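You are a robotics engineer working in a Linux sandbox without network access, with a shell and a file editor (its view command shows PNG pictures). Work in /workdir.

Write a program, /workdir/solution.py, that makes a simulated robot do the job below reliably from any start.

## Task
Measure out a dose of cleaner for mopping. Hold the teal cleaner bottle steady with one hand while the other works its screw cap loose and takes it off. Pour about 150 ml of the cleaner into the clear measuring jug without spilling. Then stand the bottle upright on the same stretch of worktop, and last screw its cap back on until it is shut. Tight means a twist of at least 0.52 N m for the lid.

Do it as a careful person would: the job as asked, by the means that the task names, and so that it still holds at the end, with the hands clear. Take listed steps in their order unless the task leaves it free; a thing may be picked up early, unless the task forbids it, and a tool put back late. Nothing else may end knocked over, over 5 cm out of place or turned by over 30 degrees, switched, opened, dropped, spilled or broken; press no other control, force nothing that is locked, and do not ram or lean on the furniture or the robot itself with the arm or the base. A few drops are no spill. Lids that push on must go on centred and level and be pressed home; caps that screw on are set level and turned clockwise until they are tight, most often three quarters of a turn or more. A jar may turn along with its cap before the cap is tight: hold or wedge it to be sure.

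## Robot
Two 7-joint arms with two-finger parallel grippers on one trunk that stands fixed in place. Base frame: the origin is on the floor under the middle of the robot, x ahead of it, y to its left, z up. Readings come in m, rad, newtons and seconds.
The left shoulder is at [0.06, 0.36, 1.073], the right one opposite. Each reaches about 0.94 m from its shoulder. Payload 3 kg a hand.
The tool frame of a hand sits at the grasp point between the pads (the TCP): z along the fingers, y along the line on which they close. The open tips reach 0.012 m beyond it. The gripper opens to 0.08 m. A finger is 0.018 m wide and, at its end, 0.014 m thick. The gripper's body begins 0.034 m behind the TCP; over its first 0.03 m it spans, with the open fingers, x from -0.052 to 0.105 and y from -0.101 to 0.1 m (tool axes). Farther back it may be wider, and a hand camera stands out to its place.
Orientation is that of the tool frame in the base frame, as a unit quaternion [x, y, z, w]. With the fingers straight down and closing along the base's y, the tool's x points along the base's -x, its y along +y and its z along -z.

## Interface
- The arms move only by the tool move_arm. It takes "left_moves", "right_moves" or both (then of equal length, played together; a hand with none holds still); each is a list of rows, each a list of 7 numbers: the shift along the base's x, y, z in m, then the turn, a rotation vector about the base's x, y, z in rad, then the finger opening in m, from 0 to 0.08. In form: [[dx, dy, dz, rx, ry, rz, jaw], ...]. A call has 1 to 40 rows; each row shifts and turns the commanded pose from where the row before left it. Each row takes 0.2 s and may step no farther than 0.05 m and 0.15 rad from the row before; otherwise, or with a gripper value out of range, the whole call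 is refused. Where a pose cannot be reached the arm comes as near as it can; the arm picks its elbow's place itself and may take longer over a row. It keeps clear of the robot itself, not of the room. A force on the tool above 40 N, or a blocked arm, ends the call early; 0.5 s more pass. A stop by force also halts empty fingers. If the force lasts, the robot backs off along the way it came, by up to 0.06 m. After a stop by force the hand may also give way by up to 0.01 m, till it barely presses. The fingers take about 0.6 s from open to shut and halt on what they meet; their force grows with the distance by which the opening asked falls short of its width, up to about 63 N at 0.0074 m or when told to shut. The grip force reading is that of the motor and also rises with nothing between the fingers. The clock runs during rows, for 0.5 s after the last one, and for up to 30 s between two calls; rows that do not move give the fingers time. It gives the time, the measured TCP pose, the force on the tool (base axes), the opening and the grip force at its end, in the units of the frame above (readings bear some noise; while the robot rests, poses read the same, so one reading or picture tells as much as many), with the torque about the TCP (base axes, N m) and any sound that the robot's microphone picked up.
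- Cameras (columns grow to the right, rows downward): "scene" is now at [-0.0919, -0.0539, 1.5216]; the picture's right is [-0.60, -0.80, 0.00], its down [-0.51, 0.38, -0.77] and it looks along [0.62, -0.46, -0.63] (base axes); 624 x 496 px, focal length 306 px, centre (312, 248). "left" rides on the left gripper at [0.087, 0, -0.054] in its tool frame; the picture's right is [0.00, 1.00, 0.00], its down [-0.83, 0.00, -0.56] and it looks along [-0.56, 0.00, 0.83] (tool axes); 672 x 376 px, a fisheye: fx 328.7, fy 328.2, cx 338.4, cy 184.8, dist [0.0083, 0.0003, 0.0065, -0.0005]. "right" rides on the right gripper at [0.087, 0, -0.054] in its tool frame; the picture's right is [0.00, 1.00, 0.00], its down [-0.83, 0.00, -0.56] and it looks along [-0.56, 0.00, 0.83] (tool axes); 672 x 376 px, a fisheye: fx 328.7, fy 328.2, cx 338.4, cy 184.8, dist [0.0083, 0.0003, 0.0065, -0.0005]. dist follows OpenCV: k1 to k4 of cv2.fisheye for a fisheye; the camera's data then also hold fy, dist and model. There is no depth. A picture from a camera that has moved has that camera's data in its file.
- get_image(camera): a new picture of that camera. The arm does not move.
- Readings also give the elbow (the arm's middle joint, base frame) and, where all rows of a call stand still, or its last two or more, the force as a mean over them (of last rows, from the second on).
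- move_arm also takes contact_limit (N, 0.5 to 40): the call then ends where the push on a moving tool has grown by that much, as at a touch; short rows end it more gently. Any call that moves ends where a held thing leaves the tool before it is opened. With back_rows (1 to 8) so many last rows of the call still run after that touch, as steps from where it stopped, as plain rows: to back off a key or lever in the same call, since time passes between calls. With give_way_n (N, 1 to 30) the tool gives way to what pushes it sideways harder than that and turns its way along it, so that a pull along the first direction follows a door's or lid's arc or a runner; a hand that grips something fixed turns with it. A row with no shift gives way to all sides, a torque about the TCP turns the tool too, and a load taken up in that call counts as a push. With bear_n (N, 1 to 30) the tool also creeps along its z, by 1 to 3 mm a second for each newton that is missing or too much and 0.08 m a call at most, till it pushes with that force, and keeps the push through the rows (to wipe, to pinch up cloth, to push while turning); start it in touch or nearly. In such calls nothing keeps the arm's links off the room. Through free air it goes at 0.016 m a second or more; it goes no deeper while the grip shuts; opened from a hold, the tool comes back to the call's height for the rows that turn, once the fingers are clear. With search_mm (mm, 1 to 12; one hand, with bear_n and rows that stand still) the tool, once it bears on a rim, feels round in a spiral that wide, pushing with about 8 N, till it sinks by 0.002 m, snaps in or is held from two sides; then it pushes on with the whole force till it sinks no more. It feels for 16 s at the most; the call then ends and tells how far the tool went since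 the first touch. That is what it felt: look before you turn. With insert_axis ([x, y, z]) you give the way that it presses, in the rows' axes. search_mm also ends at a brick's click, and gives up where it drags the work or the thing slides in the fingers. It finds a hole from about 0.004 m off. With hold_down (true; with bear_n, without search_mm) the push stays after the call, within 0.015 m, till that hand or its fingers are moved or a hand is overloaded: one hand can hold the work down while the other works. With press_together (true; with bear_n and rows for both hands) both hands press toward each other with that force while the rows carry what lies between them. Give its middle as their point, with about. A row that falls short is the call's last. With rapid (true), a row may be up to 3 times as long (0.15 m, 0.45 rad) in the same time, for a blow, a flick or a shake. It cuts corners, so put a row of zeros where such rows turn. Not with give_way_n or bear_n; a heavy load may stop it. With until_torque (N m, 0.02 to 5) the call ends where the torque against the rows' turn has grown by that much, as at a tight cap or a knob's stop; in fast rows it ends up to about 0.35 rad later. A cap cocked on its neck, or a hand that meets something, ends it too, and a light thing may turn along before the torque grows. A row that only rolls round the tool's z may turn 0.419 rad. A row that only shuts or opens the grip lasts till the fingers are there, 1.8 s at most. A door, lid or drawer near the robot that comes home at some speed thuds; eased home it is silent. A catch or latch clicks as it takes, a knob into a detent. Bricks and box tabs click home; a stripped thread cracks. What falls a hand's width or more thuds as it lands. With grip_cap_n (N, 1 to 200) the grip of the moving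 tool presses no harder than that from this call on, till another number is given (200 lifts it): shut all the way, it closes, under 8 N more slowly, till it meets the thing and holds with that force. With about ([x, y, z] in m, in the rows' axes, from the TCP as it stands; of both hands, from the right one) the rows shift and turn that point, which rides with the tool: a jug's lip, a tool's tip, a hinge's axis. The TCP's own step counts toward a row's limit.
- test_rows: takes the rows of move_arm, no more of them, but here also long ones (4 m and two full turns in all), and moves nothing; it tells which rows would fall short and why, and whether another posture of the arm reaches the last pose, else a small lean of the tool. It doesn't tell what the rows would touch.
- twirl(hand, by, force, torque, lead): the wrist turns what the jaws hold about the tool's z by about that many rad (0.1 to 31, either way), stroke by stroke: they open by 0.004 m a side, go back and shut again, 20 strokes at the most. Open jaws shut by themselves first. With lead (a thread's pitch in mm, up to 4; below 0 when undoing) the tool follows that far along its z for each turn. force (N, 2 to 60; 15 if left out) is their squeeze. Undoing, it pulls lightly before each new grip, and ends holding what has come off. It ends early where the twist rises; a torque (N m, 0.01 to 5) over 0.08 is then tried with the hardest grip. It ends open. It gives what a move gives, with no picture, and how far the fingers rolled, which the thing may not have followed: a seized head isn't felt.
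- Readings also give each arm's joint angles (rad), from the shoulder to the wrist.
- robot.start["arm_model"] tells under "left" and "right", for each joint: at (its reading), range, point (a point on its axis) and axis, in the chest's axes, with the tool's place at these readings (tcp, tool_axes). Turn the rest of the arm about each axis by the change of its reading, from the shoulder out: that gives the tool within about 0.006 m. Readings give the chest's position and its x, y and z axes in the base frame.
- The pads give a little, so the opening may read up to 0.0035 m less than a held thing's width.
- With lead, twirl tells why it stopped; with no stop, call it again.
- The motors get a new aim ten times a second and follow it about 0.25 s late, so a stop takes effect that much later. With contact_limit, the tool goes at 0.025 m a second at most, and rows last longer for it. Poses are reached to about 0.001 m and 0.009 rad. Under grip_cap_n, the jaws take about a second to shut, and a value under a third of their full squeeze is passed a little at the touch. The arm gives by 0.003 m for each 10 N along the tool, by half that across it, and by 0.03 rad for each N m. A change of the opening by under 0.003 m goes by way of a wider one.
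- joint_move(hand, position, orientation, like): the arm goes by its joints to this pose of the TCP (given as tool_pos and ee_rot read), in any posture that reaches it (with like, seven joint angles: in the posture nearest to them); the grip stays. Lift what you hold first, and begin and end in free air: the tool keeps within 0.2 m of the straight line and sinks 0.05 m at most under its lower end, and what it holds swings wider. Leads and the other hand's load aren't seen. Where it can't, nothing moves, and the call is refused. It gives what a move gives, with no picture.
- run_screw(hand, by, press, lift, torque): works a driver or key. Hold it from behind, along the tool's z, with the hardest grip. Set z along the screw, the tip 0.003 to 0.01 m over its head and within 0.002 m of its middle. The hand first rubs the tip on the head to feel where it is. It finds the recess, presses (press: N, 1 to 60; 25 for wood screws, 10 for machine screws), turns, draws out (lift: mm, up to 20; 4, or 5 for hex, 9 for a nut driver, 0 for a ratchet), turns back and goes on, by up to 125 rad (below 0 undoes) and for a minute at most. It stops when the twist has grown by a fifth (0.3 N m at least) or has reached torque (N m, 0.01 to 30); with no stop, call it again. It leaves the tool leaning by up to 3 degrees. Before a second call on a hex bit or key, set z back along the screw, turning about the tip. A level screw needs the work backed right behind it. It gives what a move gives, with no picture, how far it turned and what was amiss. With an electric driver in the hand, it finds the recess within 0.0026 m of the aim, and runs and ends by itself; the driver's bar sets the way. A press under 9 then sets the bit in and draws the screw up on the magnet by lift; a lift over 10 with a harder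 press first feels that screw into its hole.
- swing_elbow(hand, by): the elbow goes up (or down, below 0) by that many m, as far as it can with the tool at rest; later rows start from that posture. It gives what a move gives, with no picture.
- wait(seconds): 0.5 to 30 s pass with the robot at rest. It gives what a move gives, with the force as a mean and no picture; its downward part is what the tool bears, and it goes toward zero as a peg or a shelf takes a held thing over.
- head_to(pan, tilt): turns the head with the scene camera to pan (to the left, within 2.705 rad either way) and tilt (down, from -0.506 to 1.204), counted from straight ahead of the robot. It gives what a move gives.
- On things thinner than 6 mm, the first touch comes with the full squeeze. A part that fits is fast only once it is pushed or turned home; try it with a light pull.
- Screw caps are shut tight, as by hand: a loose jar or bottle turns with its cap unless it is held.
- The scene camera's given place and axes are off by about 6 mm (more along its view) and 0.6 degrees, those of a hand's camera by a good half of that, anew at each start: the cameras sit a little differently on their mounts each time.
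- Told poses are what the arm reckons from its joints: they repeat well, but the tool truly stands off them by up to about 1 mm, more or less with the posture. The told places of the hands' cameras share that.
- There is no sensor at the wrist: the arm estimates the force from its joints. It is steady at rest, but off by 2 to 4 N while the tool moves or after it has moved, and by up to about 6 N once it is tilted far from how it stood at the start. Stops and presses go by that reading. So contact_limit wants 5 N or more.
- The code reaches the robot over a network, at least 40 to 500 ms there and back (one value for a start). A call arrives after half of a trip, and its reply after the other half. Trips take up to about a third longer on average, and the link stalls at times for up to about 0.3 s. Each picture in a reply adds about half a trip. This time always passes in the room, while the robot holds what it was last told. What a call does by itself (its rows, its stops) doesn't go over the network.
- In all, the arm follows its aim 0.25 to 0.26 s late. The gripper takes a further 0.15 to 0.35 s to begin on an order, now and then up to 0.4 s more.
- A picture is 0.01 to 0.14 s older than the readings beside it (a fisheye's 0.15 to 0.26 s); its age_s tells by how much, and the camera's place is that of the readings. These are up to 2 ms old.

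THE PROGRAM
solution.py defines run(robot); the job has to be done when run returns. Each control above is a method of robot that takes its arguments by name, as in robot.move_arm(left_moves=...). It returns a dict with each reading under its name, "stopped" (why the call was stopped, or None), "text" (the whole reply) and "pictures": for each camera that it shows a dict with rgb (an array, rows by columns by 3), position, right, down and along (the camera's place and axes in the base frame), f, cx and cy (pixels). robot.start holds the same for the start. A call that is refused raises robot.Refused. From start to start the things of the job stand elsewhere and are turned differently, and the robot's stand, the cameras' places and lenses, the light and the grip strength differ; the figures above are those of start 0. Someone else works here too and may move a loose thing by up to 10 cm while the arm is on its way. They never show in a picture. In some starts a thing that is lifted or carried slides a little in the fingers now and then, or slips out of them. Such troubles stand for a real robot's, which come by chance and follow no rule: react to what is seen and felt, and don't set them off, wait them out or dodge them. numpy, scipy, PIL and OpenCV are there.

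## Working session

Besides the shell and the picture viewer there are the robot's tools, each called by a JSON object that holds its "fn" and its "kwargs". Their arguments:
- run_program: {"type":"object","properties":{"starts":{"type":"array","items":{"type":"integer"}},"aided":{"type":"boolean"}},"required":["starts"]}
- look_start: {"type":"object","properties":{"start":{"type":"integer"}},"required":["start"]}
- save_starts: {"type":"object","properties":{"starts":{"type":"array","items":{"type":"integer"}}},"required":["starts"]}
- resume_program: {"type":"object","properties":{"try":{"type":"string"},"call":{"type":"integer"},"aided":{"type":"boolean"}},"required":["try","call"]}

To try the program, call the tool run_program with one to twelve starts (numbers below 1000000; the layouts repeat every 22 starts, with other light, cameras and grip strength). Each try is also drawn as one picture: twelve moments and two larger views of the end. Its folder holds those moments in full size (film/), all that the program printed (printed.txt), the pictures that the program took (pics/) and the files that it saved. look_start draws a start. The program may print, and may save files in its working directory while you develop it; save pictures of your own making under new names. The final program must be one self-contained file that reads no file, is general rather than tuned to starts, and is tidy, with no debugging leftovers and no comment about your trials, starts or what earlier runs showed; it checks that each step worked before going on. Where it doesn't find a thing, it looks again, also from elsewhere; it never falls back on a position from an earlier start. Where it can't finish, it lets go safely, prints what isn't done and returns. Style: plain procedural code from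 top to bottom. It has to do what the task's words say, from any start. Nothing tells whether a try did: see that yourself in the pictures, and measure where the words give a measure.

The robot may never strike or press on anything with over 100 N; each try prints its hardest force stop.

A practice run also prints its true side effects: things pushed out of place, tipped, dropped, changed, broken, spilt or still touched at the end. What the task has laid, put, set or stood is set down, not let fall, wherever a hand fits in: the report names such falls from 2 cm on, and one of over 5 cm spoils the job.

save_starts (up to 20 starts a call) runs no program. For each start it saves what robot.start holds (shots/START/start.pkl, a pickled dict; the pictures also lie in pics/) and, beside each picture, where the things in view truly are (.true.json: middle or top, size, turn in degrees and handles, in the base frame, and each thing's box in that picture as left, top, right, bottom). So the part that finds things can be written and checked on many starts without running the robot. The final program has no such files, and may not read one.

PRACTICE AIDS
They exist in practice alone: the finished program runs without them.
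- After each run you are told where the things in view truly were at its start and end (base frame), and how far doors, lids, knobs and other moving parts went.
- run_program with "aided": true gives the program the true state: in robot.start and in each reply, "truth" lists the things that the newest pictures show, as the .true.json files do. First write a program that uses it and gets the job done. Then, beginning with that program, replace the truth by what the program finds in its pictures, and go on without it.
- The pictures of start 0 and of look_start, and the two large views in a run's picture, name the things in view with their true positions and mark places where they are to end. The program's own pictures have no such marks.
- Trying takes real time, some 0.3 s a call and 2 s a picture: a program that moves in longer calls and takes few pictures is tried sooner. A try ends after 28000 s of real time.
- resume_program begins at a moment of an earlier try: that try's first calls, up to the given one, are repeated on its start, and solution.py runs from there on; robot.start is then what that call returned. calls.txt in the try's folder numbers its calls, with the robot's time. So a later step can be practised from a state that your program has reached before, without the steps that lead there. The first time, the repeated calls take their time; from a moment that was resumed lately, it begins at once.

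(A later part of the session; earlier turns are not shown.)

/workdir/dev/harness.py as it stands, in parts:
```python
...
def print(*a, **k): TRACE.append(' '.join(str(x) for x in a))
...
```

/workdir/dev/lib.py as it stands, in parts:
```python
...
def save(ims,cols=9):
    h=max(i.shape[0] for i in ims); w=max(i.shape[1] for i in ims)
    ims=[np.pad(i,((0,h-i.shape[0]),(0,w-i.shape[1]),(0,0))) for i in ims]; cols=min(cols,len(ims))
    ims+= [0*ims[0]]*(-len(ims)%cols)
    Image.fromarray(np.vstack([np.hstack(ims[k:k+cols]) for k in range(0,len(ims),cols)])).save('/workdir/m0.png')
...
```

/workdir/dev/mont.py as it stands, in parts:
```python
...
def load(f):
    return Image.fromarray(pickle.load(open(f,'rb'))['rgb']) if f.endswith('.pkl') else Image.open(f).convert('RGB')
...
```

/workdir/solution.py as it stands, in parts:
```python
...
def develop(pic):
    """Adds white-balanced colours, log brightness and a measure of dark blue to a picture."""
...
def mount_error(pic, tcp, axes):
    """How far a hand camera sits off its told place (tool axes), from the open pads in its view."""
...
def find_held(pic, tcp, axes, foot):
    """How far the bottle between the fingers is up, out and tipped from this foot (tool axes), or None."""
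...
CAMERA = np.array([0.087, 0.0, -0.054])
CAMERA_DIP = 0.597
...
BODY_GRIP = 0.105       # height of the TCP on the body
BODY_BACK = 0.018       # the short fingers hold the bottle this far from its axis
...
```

View /workdir/m0.png

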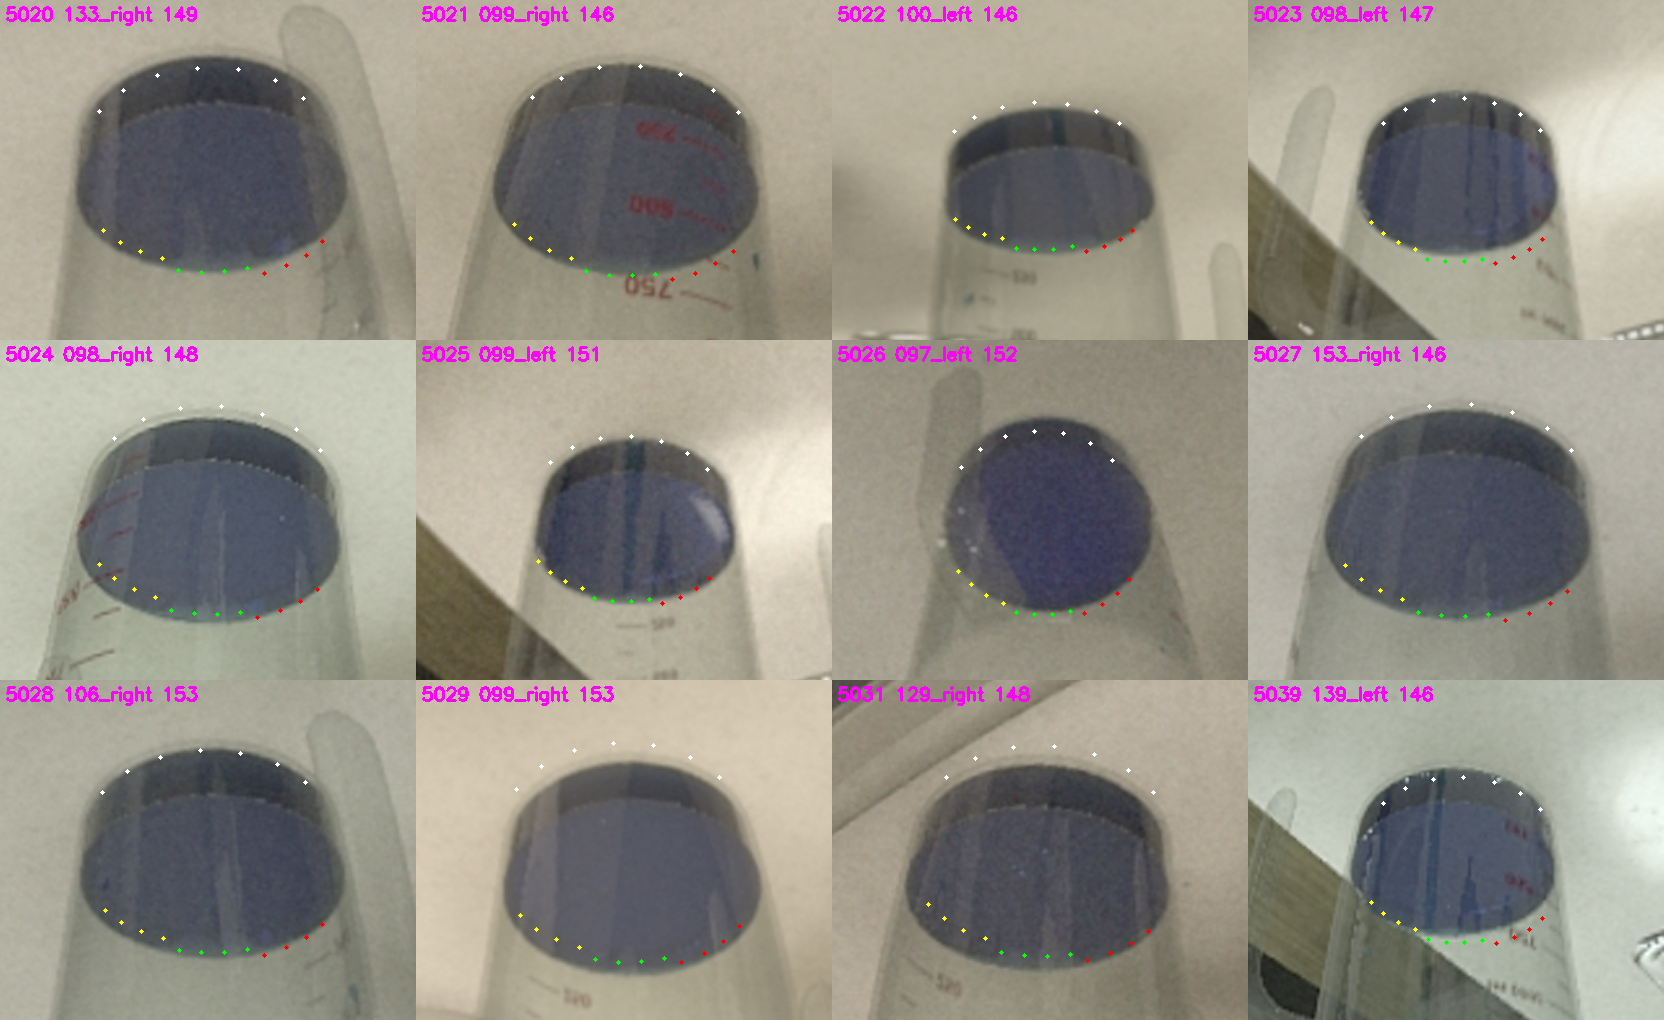

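View /workdir/m1.png

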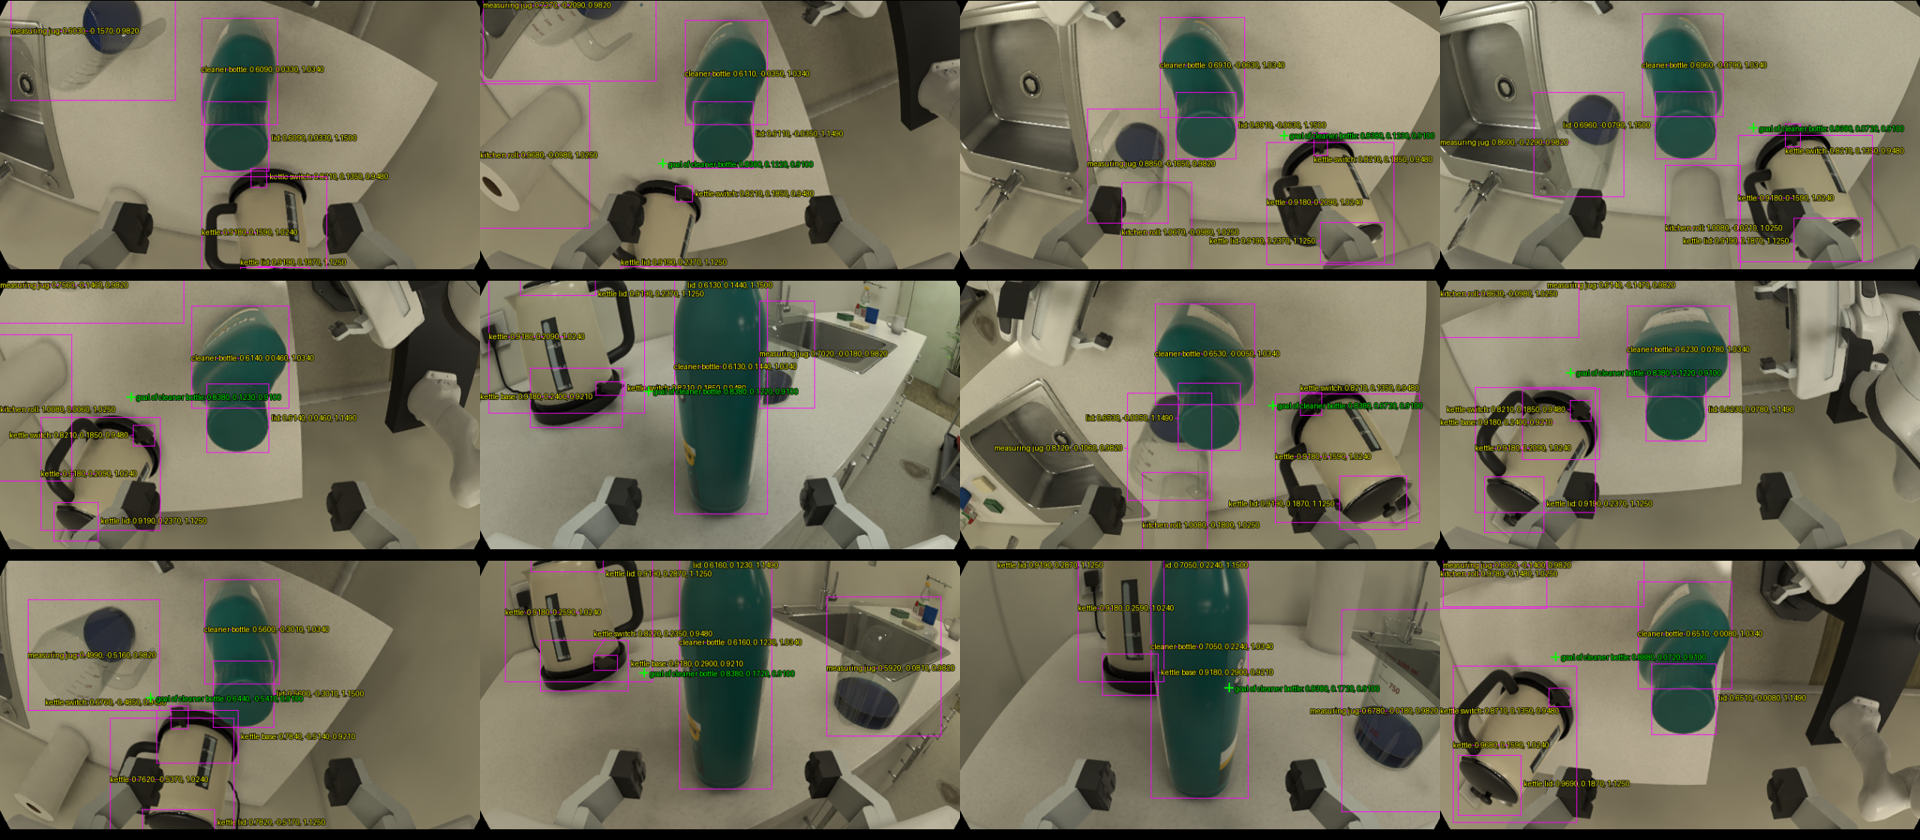

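View /workdir/m2.png

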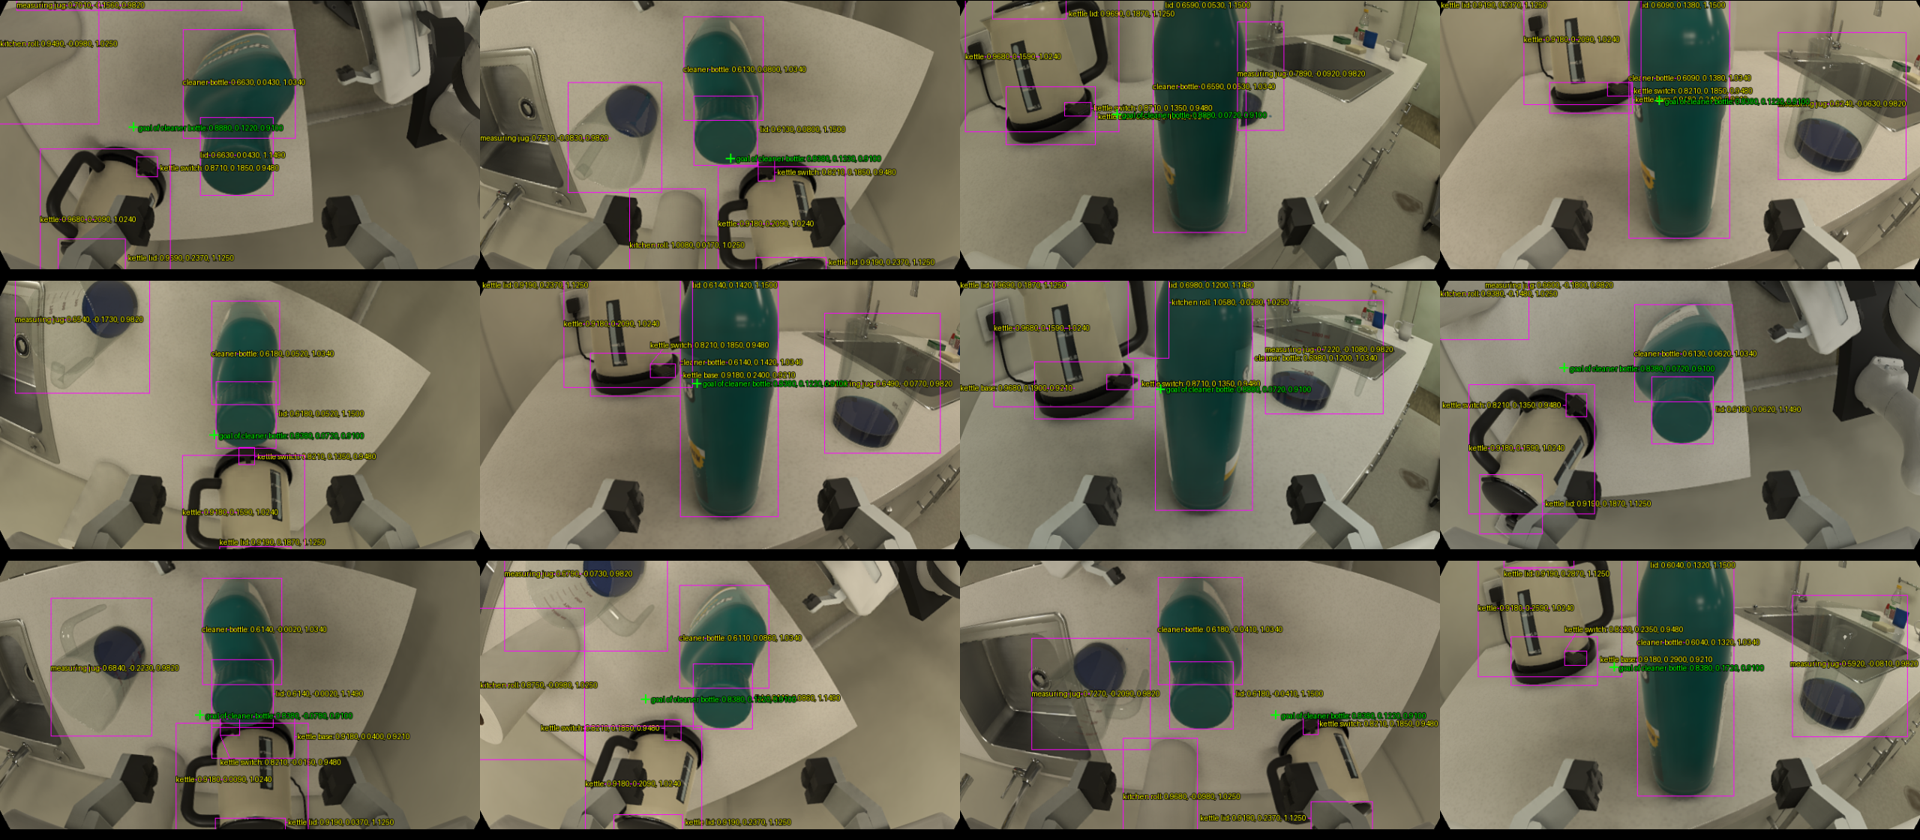

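```bash
cd /workdir && grep -n -B3 -A3 twirl runs/043_start5018/calls.txt | cut -d- -f2- | tr '\n' ';'; echo; ls runs/043_start5018 runs/043_start5018/pics | tr '\n' ' ' | cut -c1-600; echo; cat runs/043_start5018/pics/$(ls runs/043_start5018/pics | grep json | tail -1); cat > /tmp/sl.py <<'E'
import json,glob,os,numpy as np
from PIL import Image
exec(open('/workdir/solution.py').read())
np.set_printoptions(precision=3,suppress=True,linewidth=200)
CAM=np.array([[0,1,0],[-np.cos(CAMERA_DIP),0,-np.sin(CAMERA_DIP)],[-np.sin(CAMERA_DIP),0,np.cos(CAMERA_DIP)]])
for run,holder in (('043_start5014','left'),('043_start5015','left'),('043_start5018','right'),('044_start5020','left'),('044_start5027','left'),('044_start5031','left'),('044_start5039','right'),('043_start5008','left')):
    out=[]
    for f in sorted(glob.glob(f'/workdir/runs/{run}/pics/*_{holder}.json')):
        p={k:np.array(v) if isinstance(v,list) else v for k,v in json.load(open(f)).items()}
        p['rgb']=np.array(Image.open(f[:-5]+'.png').convert('RGB'))
        axes=np.array([p['right'],p['down'],p['along']]).T@CAM; tcp=p['position']-axes@CAMERA
        if abs(axes[2,2])>0.2: continue
        r=find_held(develop(p),tcp,axes,np.array([-BODY_GRIP,0,BODY_BACK]))
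        if r is not None and abs(r[1])<0.03: out.append('%s(%.0f,%.0f,%.2f)'%(os.path.basename(f)[:3],1e3*r[0],1e3*r[1],r[2]))
    print(run,' '.join(out),flush=True)
E
python3 /tmp/sl.py
```

```text
33 64.0 s move_arm;34 66.6 s move_arm;35 67.3 s move_arm;36:36 124.4 s twirl;37:37 158.4 s twirl;38 159.2 s move_arm;39 161.8 s move_arm;40 161.8 s get_image;-;118 301.4 s move_arm;119 306.4 s move_arm;120 307.6 s move_arm;121:121 336.6 s twirl;122 337.7 s move_arm;123 338.9 s move_arm;124 340.1 s move_arm;
runs/043_start5018: calls.txt film film.png pics printed.txt solution.py  runs/043_start5018/pics: 000_left.json 000_left.png 000_right.json 000_right.png 000_scene.json 000_scene.png 003_left.json 003_left.png 004_scene.json 004_scene.png 016_left.json 016_left.png 017_scene.json 017_scene.png 022_left.json 022_left.png 023_scene.json 023_scene.png 029_left.json 029_left.png 030_right.json 030_right.png 035_right.json 035_right.png 037_left.json 037_left.png 040_left.json 040_left.png 051_left.json 051_left.png 056_left.json 056_left.png 059_right.json 059_right.png 061_right.json 061_right.p

{"position": [0.5448, 0.2367, 1.1046], "right": [-0.0763, -0.997, 0.0017], "down": [-0.562, 0.0416, -0.8261], "along": [0.8237, -0.064, -0.5635], "f": 328.7, "cx": 338.4, "cy": 184.8, "fy": 328.2, "dist": [0.0083, 0.0003, 0.0065, -0.0005], "model": "fisheye", "age_s": 0.176}043_start5014 036(-0,-2,0.07) 058(-24,-4,0.05) 061(-24,-4,0.06) 063(-24,-4,0.06) 074(-0,3,0.07) 079(-0,3,0.07) 083(-1,3,0.07) 086(-3,8,0.11) 091(-3,8,0.11) 094(-3,8,0.11) 098(-3,8,0.12) 101(-4,10,0.14) 105(-4,10,0.14) 108(-4,10,0.14) 112(-3,10,0.14) 115(-4,10,0.14) 119(-4,10,0.14) 121(-3,10,0.14) 123(-3,10,0.13) 133(0,2,0.07)
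043_start5015 037(7,-5,0.08) 063(7,-4,0.08) 066(6,-4,0.07) 070(6,-3,0.05) 074(6,-1,0.06) 078(6,-1,0.06) 081(4,9,0.12) 084(4,8,0.12) 086(4,8,0.13) 097(6,-4,0.08) 102(6,-4,0.08) 105(6,-3,0.07) 109(6,-2,0.06) 113(6,-2,0.06) 117(6,-3,0.06) 120(6,-3,0.06) 124(6,-3,0.06) 127(6,-3,0.06) 131(6,2,0.08) 134(5,8,0.12) 137(5,8,0.12) 139(5,8,0.12) 149(7,-4,0.08)
043_start5018 035(5,-7,0.07) 059(6,-7,0.09) 061(6,-7,0.09) 063(5,-6,0.07) 074(5,-9,0.07) 079(5,-8,0.06) 082(5,-9,0.07) 086(5,-8,0.05) 090(5,-8,0.05) 094(5,-8,0.05) 097(5,-8,0.05) 101(5,-8,0.05) 104(5,-8,0.05) 108(5,-8,0.05) 111(5,-8,0.06) 115(5,-8,0.05) 118(5,-8,0.05) 120(5,-9,0.07) 123(5,-9,0.07) 133(5,-9,0.07)
044_start5020 037(-1,4,0.07) 063(-0,4,0.06) 066(-0,4,0.06) 070(-1,5,0.05) 074(-1,5,0.05) 078(-1,5,0.05) 082(-1,5,0.05) 085(-1,5,0.05) 089(-1,5,0.05) 092(-2,14,0.11) 095(-3,14,0.10) 097(-3,13,0.12) 107(-0,5,0.07) 113(-1,5,0.06) 116(-1,5,0.06) 119(-1,6,0.05) 124(-0,6,0.06) 127(-1,6,0.06) 131(-0,6,0.06) 134(-1,6,0.06) 137(-2,12,0.13) 139(-2,12,0.13) 149(-0,8,0.07)
044_start5027 036(8,-8,0.07) 058(8,-8,0.07) 062(8,-8,0.07) 065(7,-3,0.08) 070(7,-3,0.08) 073(7,-3,0.08) 077(7,-3,0.08) 081(7,-3,0.08) 084(7,-3,0.08) 088(7,-3,0.09) 091(5,6,0.16) 094(4,9,0.19) 096(4,9,0.19) 106(8,-8,0.06) 112(8,-8,0.06) 115(7,-4,0.11) 118(7,-3,0.10) 123(6,2,0.14) 125(6,1,0.14) 127(6,1,0.14) 137(9,-4,0.06) 143(9,-4,0.06) 146(9,-4,0.06) 149(8,-4,0.05) 154(8,2,0.09) 156(8,2,0.09) 158(8,2,0.09) 168(8,-4,0.07)
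044_start5031 040(1,-0,0.07) 062(2,1,0.07) 066(2,1,0.07) 069(1,1,0.06) 074(1,1,0.06) 077(1,4,0.08) 081(1,4,0.08) 085(1,4,0.08) 088(1,4,0.08) 092(1,4,0.08) 095(-0,9,0.12) 098(-0,9,0.11) 100(0,9,0.12) 110(1,1,0.07) 116(1,1,0.07) 119(1,1,0.07) 122(1,1,0.07) 127(1,1,0.07) 130(1,1,0.07) 133(1,1,0.07) 135(1,1,0.07) 145(1,0,0.07)
044_start5039 042(5,-6,0.07) 068(5,-5,0.06) 072(6,-6,0.08) 075(4,-0,0.08) 080(3,4,0.11) 083(1,7,0.17) 085(1,7,0.18) 096(5,-8,0.06) 104(5,-8,0.06) 107(5,-7,0.08) 111(4,-6,0.06) 115(5,-6,0.06) 119(5,-6,0.06) 122(5,-6,0.06) 126(5,-6,0.06) 129(4,-6,0.06) 133(5,-6,0.06) 136(5,-6,0.06) 140(4,-6,0.06) 142(5,-7,0.08) 144(5,-7,0.08) 154(5,-6,0.07)
043_start5008 037(8,-10,0.06) 063(8,-10,0.07) 066(8,-10,0.07) 070(8,-9,0.06) 074(8,-9,0.06) 078(8,-9,0.06) 081(8,-9,0.06) 085(8,-9,0.06) 088(8,-9,0.06) 092(8,-9,0.06) 095(8,-9,0.06) 099(8,-9,0.06) 102(8,-9,0.06) 105(8,-10,0.07) 107(8,-10,0.08) 117(7,-9,0.06)
```

```bash
cd /workdir && sed -n 26,66p runs/043_start5018/calls.txt | tr '\n' ';'; echo; ls runs/043_start5018/pics | grep png | tr '\n' ' '; cat > /tmp/sl2.py <<'E'
import json,glob,os,numpy as np
from PIL import Image
exec(open('/workdir/solution.py').read())
np.set_printoptions(precision=4,suppress=True,linewidth=200)
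CAM=np.array([[0,1,0],[-np.cos(CAMERA_DIP),0,-np.sin(CAMERA_DIP)],[-np.sin(CAMERA_DIP),0,np.cos(CAMERA_DIP)]])
def load(n):
    f='/workdir/runs/043_start5018/pics/'+n
    p={k:np.array(v) if isinstance(v,list) else v for k,v in json.load(open(f+'.json')).items()}
    p['rgb']=np.array(Image.open(f+'.png').convert('RGB'))
    axes=np.array([p['right'],p['down'],p['along']]).T@CAM
    return develop(p),p['position']-axes@CAMERA,axes
p,t,a=load('000_right'); d,sc=mount_error(p,t,a); print(d,sc)
ims=[]
for n in ('035','059','061','063','074','079'):
    p,t,a=load(n+'_right'); p['position']=p['position']+a@d
    print(n,t,find_held(p,t,a,np.array([-BODY_GRIP,0,BODY_BACK]))); ims.append(p['rgb'])
Image.fromarray(np.vstack([np.hstack(ims[:3]),np.hstack(ims[3:])])).save('/workdir/m0.png')
E
python3 /tmp/sl2.py
```

```text
26 54.3 s move_arm;27 56.0 s move_arm;28 56.1 s get_image;29 58.5 s move_arm;30 58.6 s get_image;31 61.8 s move_arm;32 61.9 s get_image;33 64.0 s move_arm;34 66.6 s move_arm;35 67.3 s move_arm;36 124.4 s twirl;37 158.4 s twirl;38 159.2 s move_arm;39 161.8 s move_arm;40 161.8 s get_image;41 165.8 s joint_move;42 167.4 s joint_move;43 168.7 s joint_move;44 168.8 s get_image;45 169.1 s test_rows;46 170.6 s move_arm;47 170.7 s get_image;48 171.7 s move_arm;49 171.8 s get_image;50 173.4 s move_arm;51 173.5 s get_image;52 178.5 s move_arm;53 180.1 s move_arm;54 181.6 s wait;55 183.2 s move_arm;56 183.3 s get_image;57 184.4 s move_arm;58 187.9 s move_arm;59 189.6 s move_arm;60 189.7 s get_image;61 191.9 s joint_move;62 191.9 s get_image;63 192.1 s test_rows;64 193.7 s move_arm;65 193.8 s get_image;66 194.1 s get_image;
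000_left.png 000_right.png 000_scene.png 003_left.png 004_scene.png 016_left.png 017_scene.png 022_left.png 023_scene.png 029_left.png 030_right.png 035_right.png 037_left.png 040_left.png 051_left.png 056_left.png 059_right.png 061_right.png 063_right.png 069_right.png 074_right.png 076_left.png 079_right.png 080_left.png 082_right.png 083_left.png 086_right.png 087_left.png 089_left.png 090_right.png 093_left.png 094_right.png 096_left.png 097_right.png 100_left.png 101_right.png 103_left.png 104_right.png 107_left.png 108_right.png 110_left.png 111_right.png 114_left.png 115_right.png 117_left.png 118_right.png 120_right.png 123_right.png 128_right.png 133_right.png 138_left.png 151_left.png 152_right.png [-0.0043  0.0007  0.0057] 0.7472204
035 [0.6834 0.2274 1.0174] [ 0.0005 -0.0017  0.0657]
059 [0.6949 0.2112 1.0371] [ 0.0016 -0.0014  0.0879]
061 [0.6947 0.2114 1.037 ] [ 0.0016 -0.0015  0.0897]
063 [0.6844 0.2262 1.0372] [ 0.0012 -0.0007  0.0742]
074 [0.6875 0.2259 1.0174] [ 0.0007 -0.003   0.0664]
079 [0.6961 0.2108 1.0373] [ 0.0007 -0.0028  0.062 ]
```

View /workdir/m0.png

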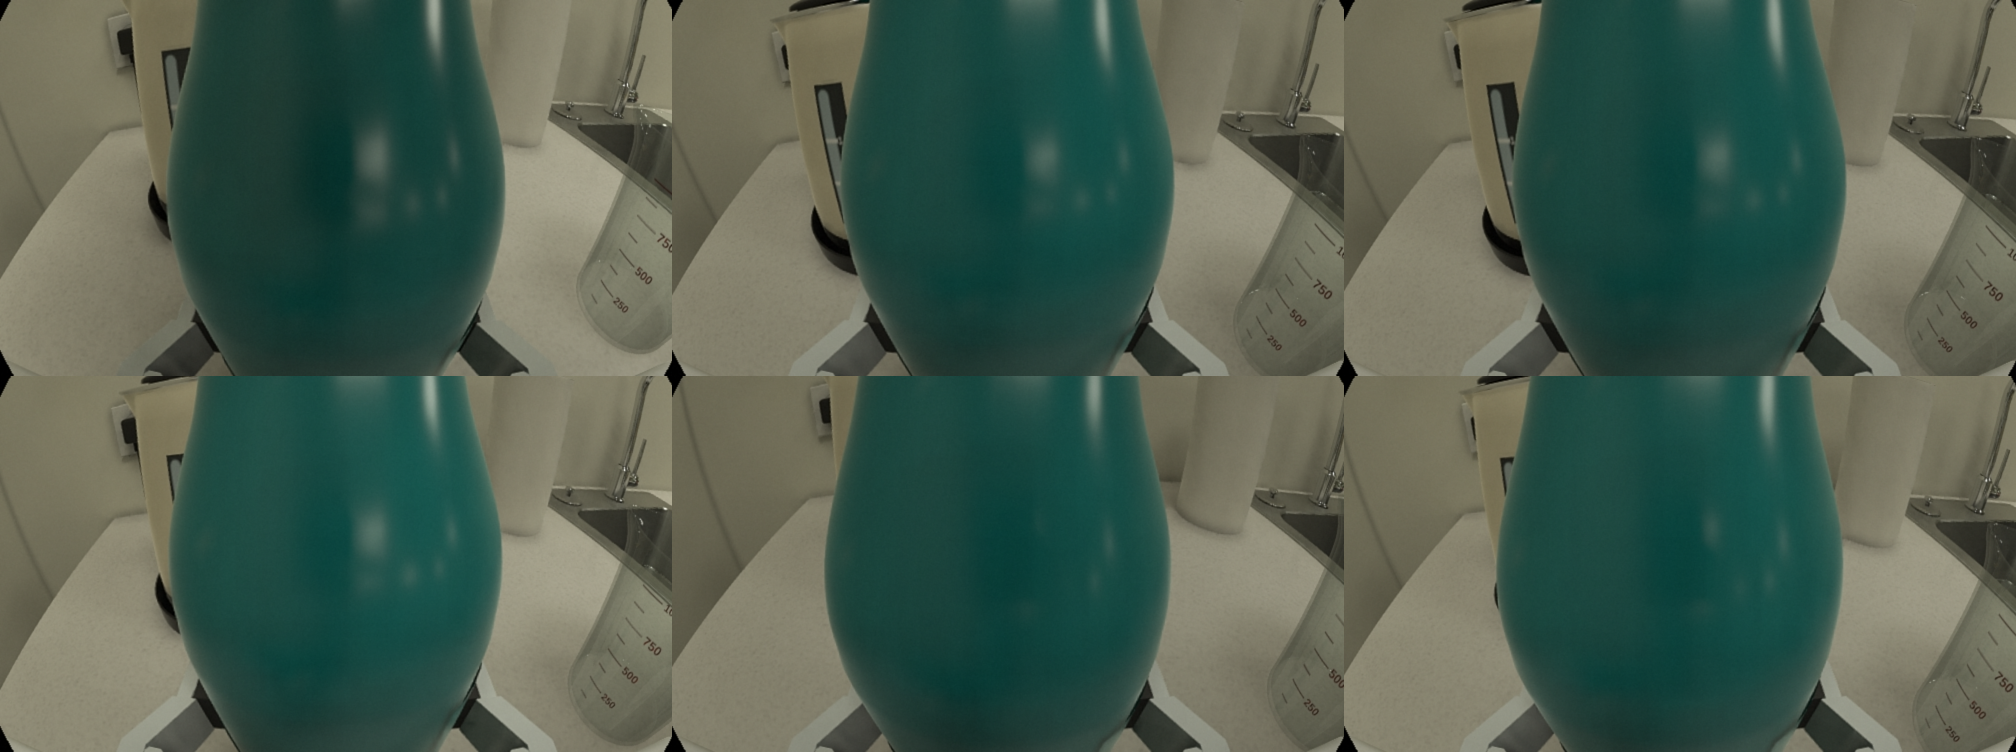

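```bash
cd /workdir && cmp solution.py runs/044_start5039/solution.py && cmp solution.py runs/043_start5008/solution.py && echo "identical to tested"; grep -n '#' solution.py | cut -c1-150; sed -n '/^def take_cap_off/,/^def prepare_pour/p' solution.py
```

```text
identical to tested
11:# Shapes, as rows of: height, half width, half thickness, squareness of the section.
18:JUG_HEIGHT, JUG_FOOT, FLARE = 0.145, 0.05, 0.067      # the jug is a cone whose radius grows by FLARE
19:JUG_FLOOR, LIQUID_RADIUS = 0.002, 0.0477            # its floor inside
20:# Outline of an open finger pad as its hand camera sees it (mm, across and down).
45:# ---------------------------------------------------------------- pictures
128:# ---------------------------------------------------------------- fitting shapes to outlines
338:# ---------------------------------------------------------------- worktop and jug
462:# ---------------------------------------------------------------- arms and the room
466:# Balls that cover a hand: x, y, z in tool axes, and radius.
471:JUG_REACH = 0.108       # from the jug's axis to the end of its handle
472:FREE_DEPTH = 0.275      # behind this, the worktop is taken to be full of other things
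473:CAP_GRIP = 0.241        # height of the TCP on the cap, over the bottle's foot
474:BODY_GRIP = 0.105       # height of the TCP on the body
475:BODY_BACK = 0.018       # the short fingers hold the bottle this far from its axis
476:STAND_OFF = 0.07        # the holding hand comes in from this far
477:HOVER = 0.045           # the hand for the cap comes down from this far
480:LIFT = 0.02             # the open bottle is carried this high
481:QUARTER_TURN = np.radians([66, 140])        # pitches of the hand between which it tips a loose cap over
482:# The lip's way into the pour: tilt in degrees, distance short of the jug's axis, height over the worktop.
639:# ---------------------------------------------------------------- planning the job
872:# ---------------------------------------------------------------- moving and looking
875:FLOW = 1.2              # ml in one splash, for the square of the degrees past the start of the flow
876:ML_PER_DEGREE = 49.0    # what has to be poured for the flow to start a degree later
878:CAP_WIDTH, BODY_WIDTH = 0.039, 0.059        # finger gaps on the cap and on the bottle
880:FLATTEST, STEEPEST = 70, 90                 # tilts of the splashes, in degrees
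881:SLIDE_LIMITS = (0.01, 0.008, 0.12)          # along the bottle, along the fingers, and tipped (rad)
882:SEAT = np.array([0.0, 0.0, 0.004]), 0.0     # middle (tool axes) and tip of a cap that is gripped squarely
883:TIGHT = 0.8             # N m to which the cap is shut
1055:# ---------------------------------------------------------------- the job
1310:        # The level cannot fall: after such a misreading the splash is taken to have given what it was meant to.
def take_cap_off(job):
    hand = job.plan["capper"]
    axes = hand_axes(np.arctan2(*pose(job, hand)[1][1::-1, 0]) + np.pi, np.pi / 2, -1)
    pics = []
    for roll in (np.pi / 2, -np.pi / 2):
        steps = [(job.room["bottle"] + (CAP_GRIP + HOVER) * UP, turn(part * roll * UP) @ axes) for part in (0, 1)]
        move(job, hand, steps, spin=0.3)
        pics += look(job, hand)
    foot = find_top(pics, CAPPED, job.room["bottle"], job.yaw)
    if foot is None:
        raise Trouble("the cap is not to be seen")
    job.room["bottle"] = np.r_[foot[:2], job.room["bottle"][2]]
    move(job, hand, [(foot + (CAP_GRIP + HOVER) * UP, axes)], spin=0.3)
    if not move(job, hand, [(foot + CAP_GRIP * UP, axes)], contact_limit=8):
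        raise Trouble("the hand met something on its way to the cap")
    unscrew(job)


def tilted(job, tilt):
    """The holding hand's pose for this tilt of the bottle over the jug."""
    tcp, upright = hold_pose(np.zeros(3), job.plan["heading"] + job.plan["roll"] * np.pi / 2)
    foot, tip = pour_pose(job.room["jug"], job.plan["heading"], tilt)
    return foot + tip @ tcp, tip @ upright


def bring_cap(job, goal):
    """Takes the hand for the cap to these joint angles, and notes if the cap has left it."""
    hand = job.plan["capper"]
    travel(job, hand, goal)
    if job.cap_in and not holds(job, hand, CAP_WIDTH):
        job.cap_in = None
        set_jaw(job, hand, OPEN)


def prepare_pour(job):
```

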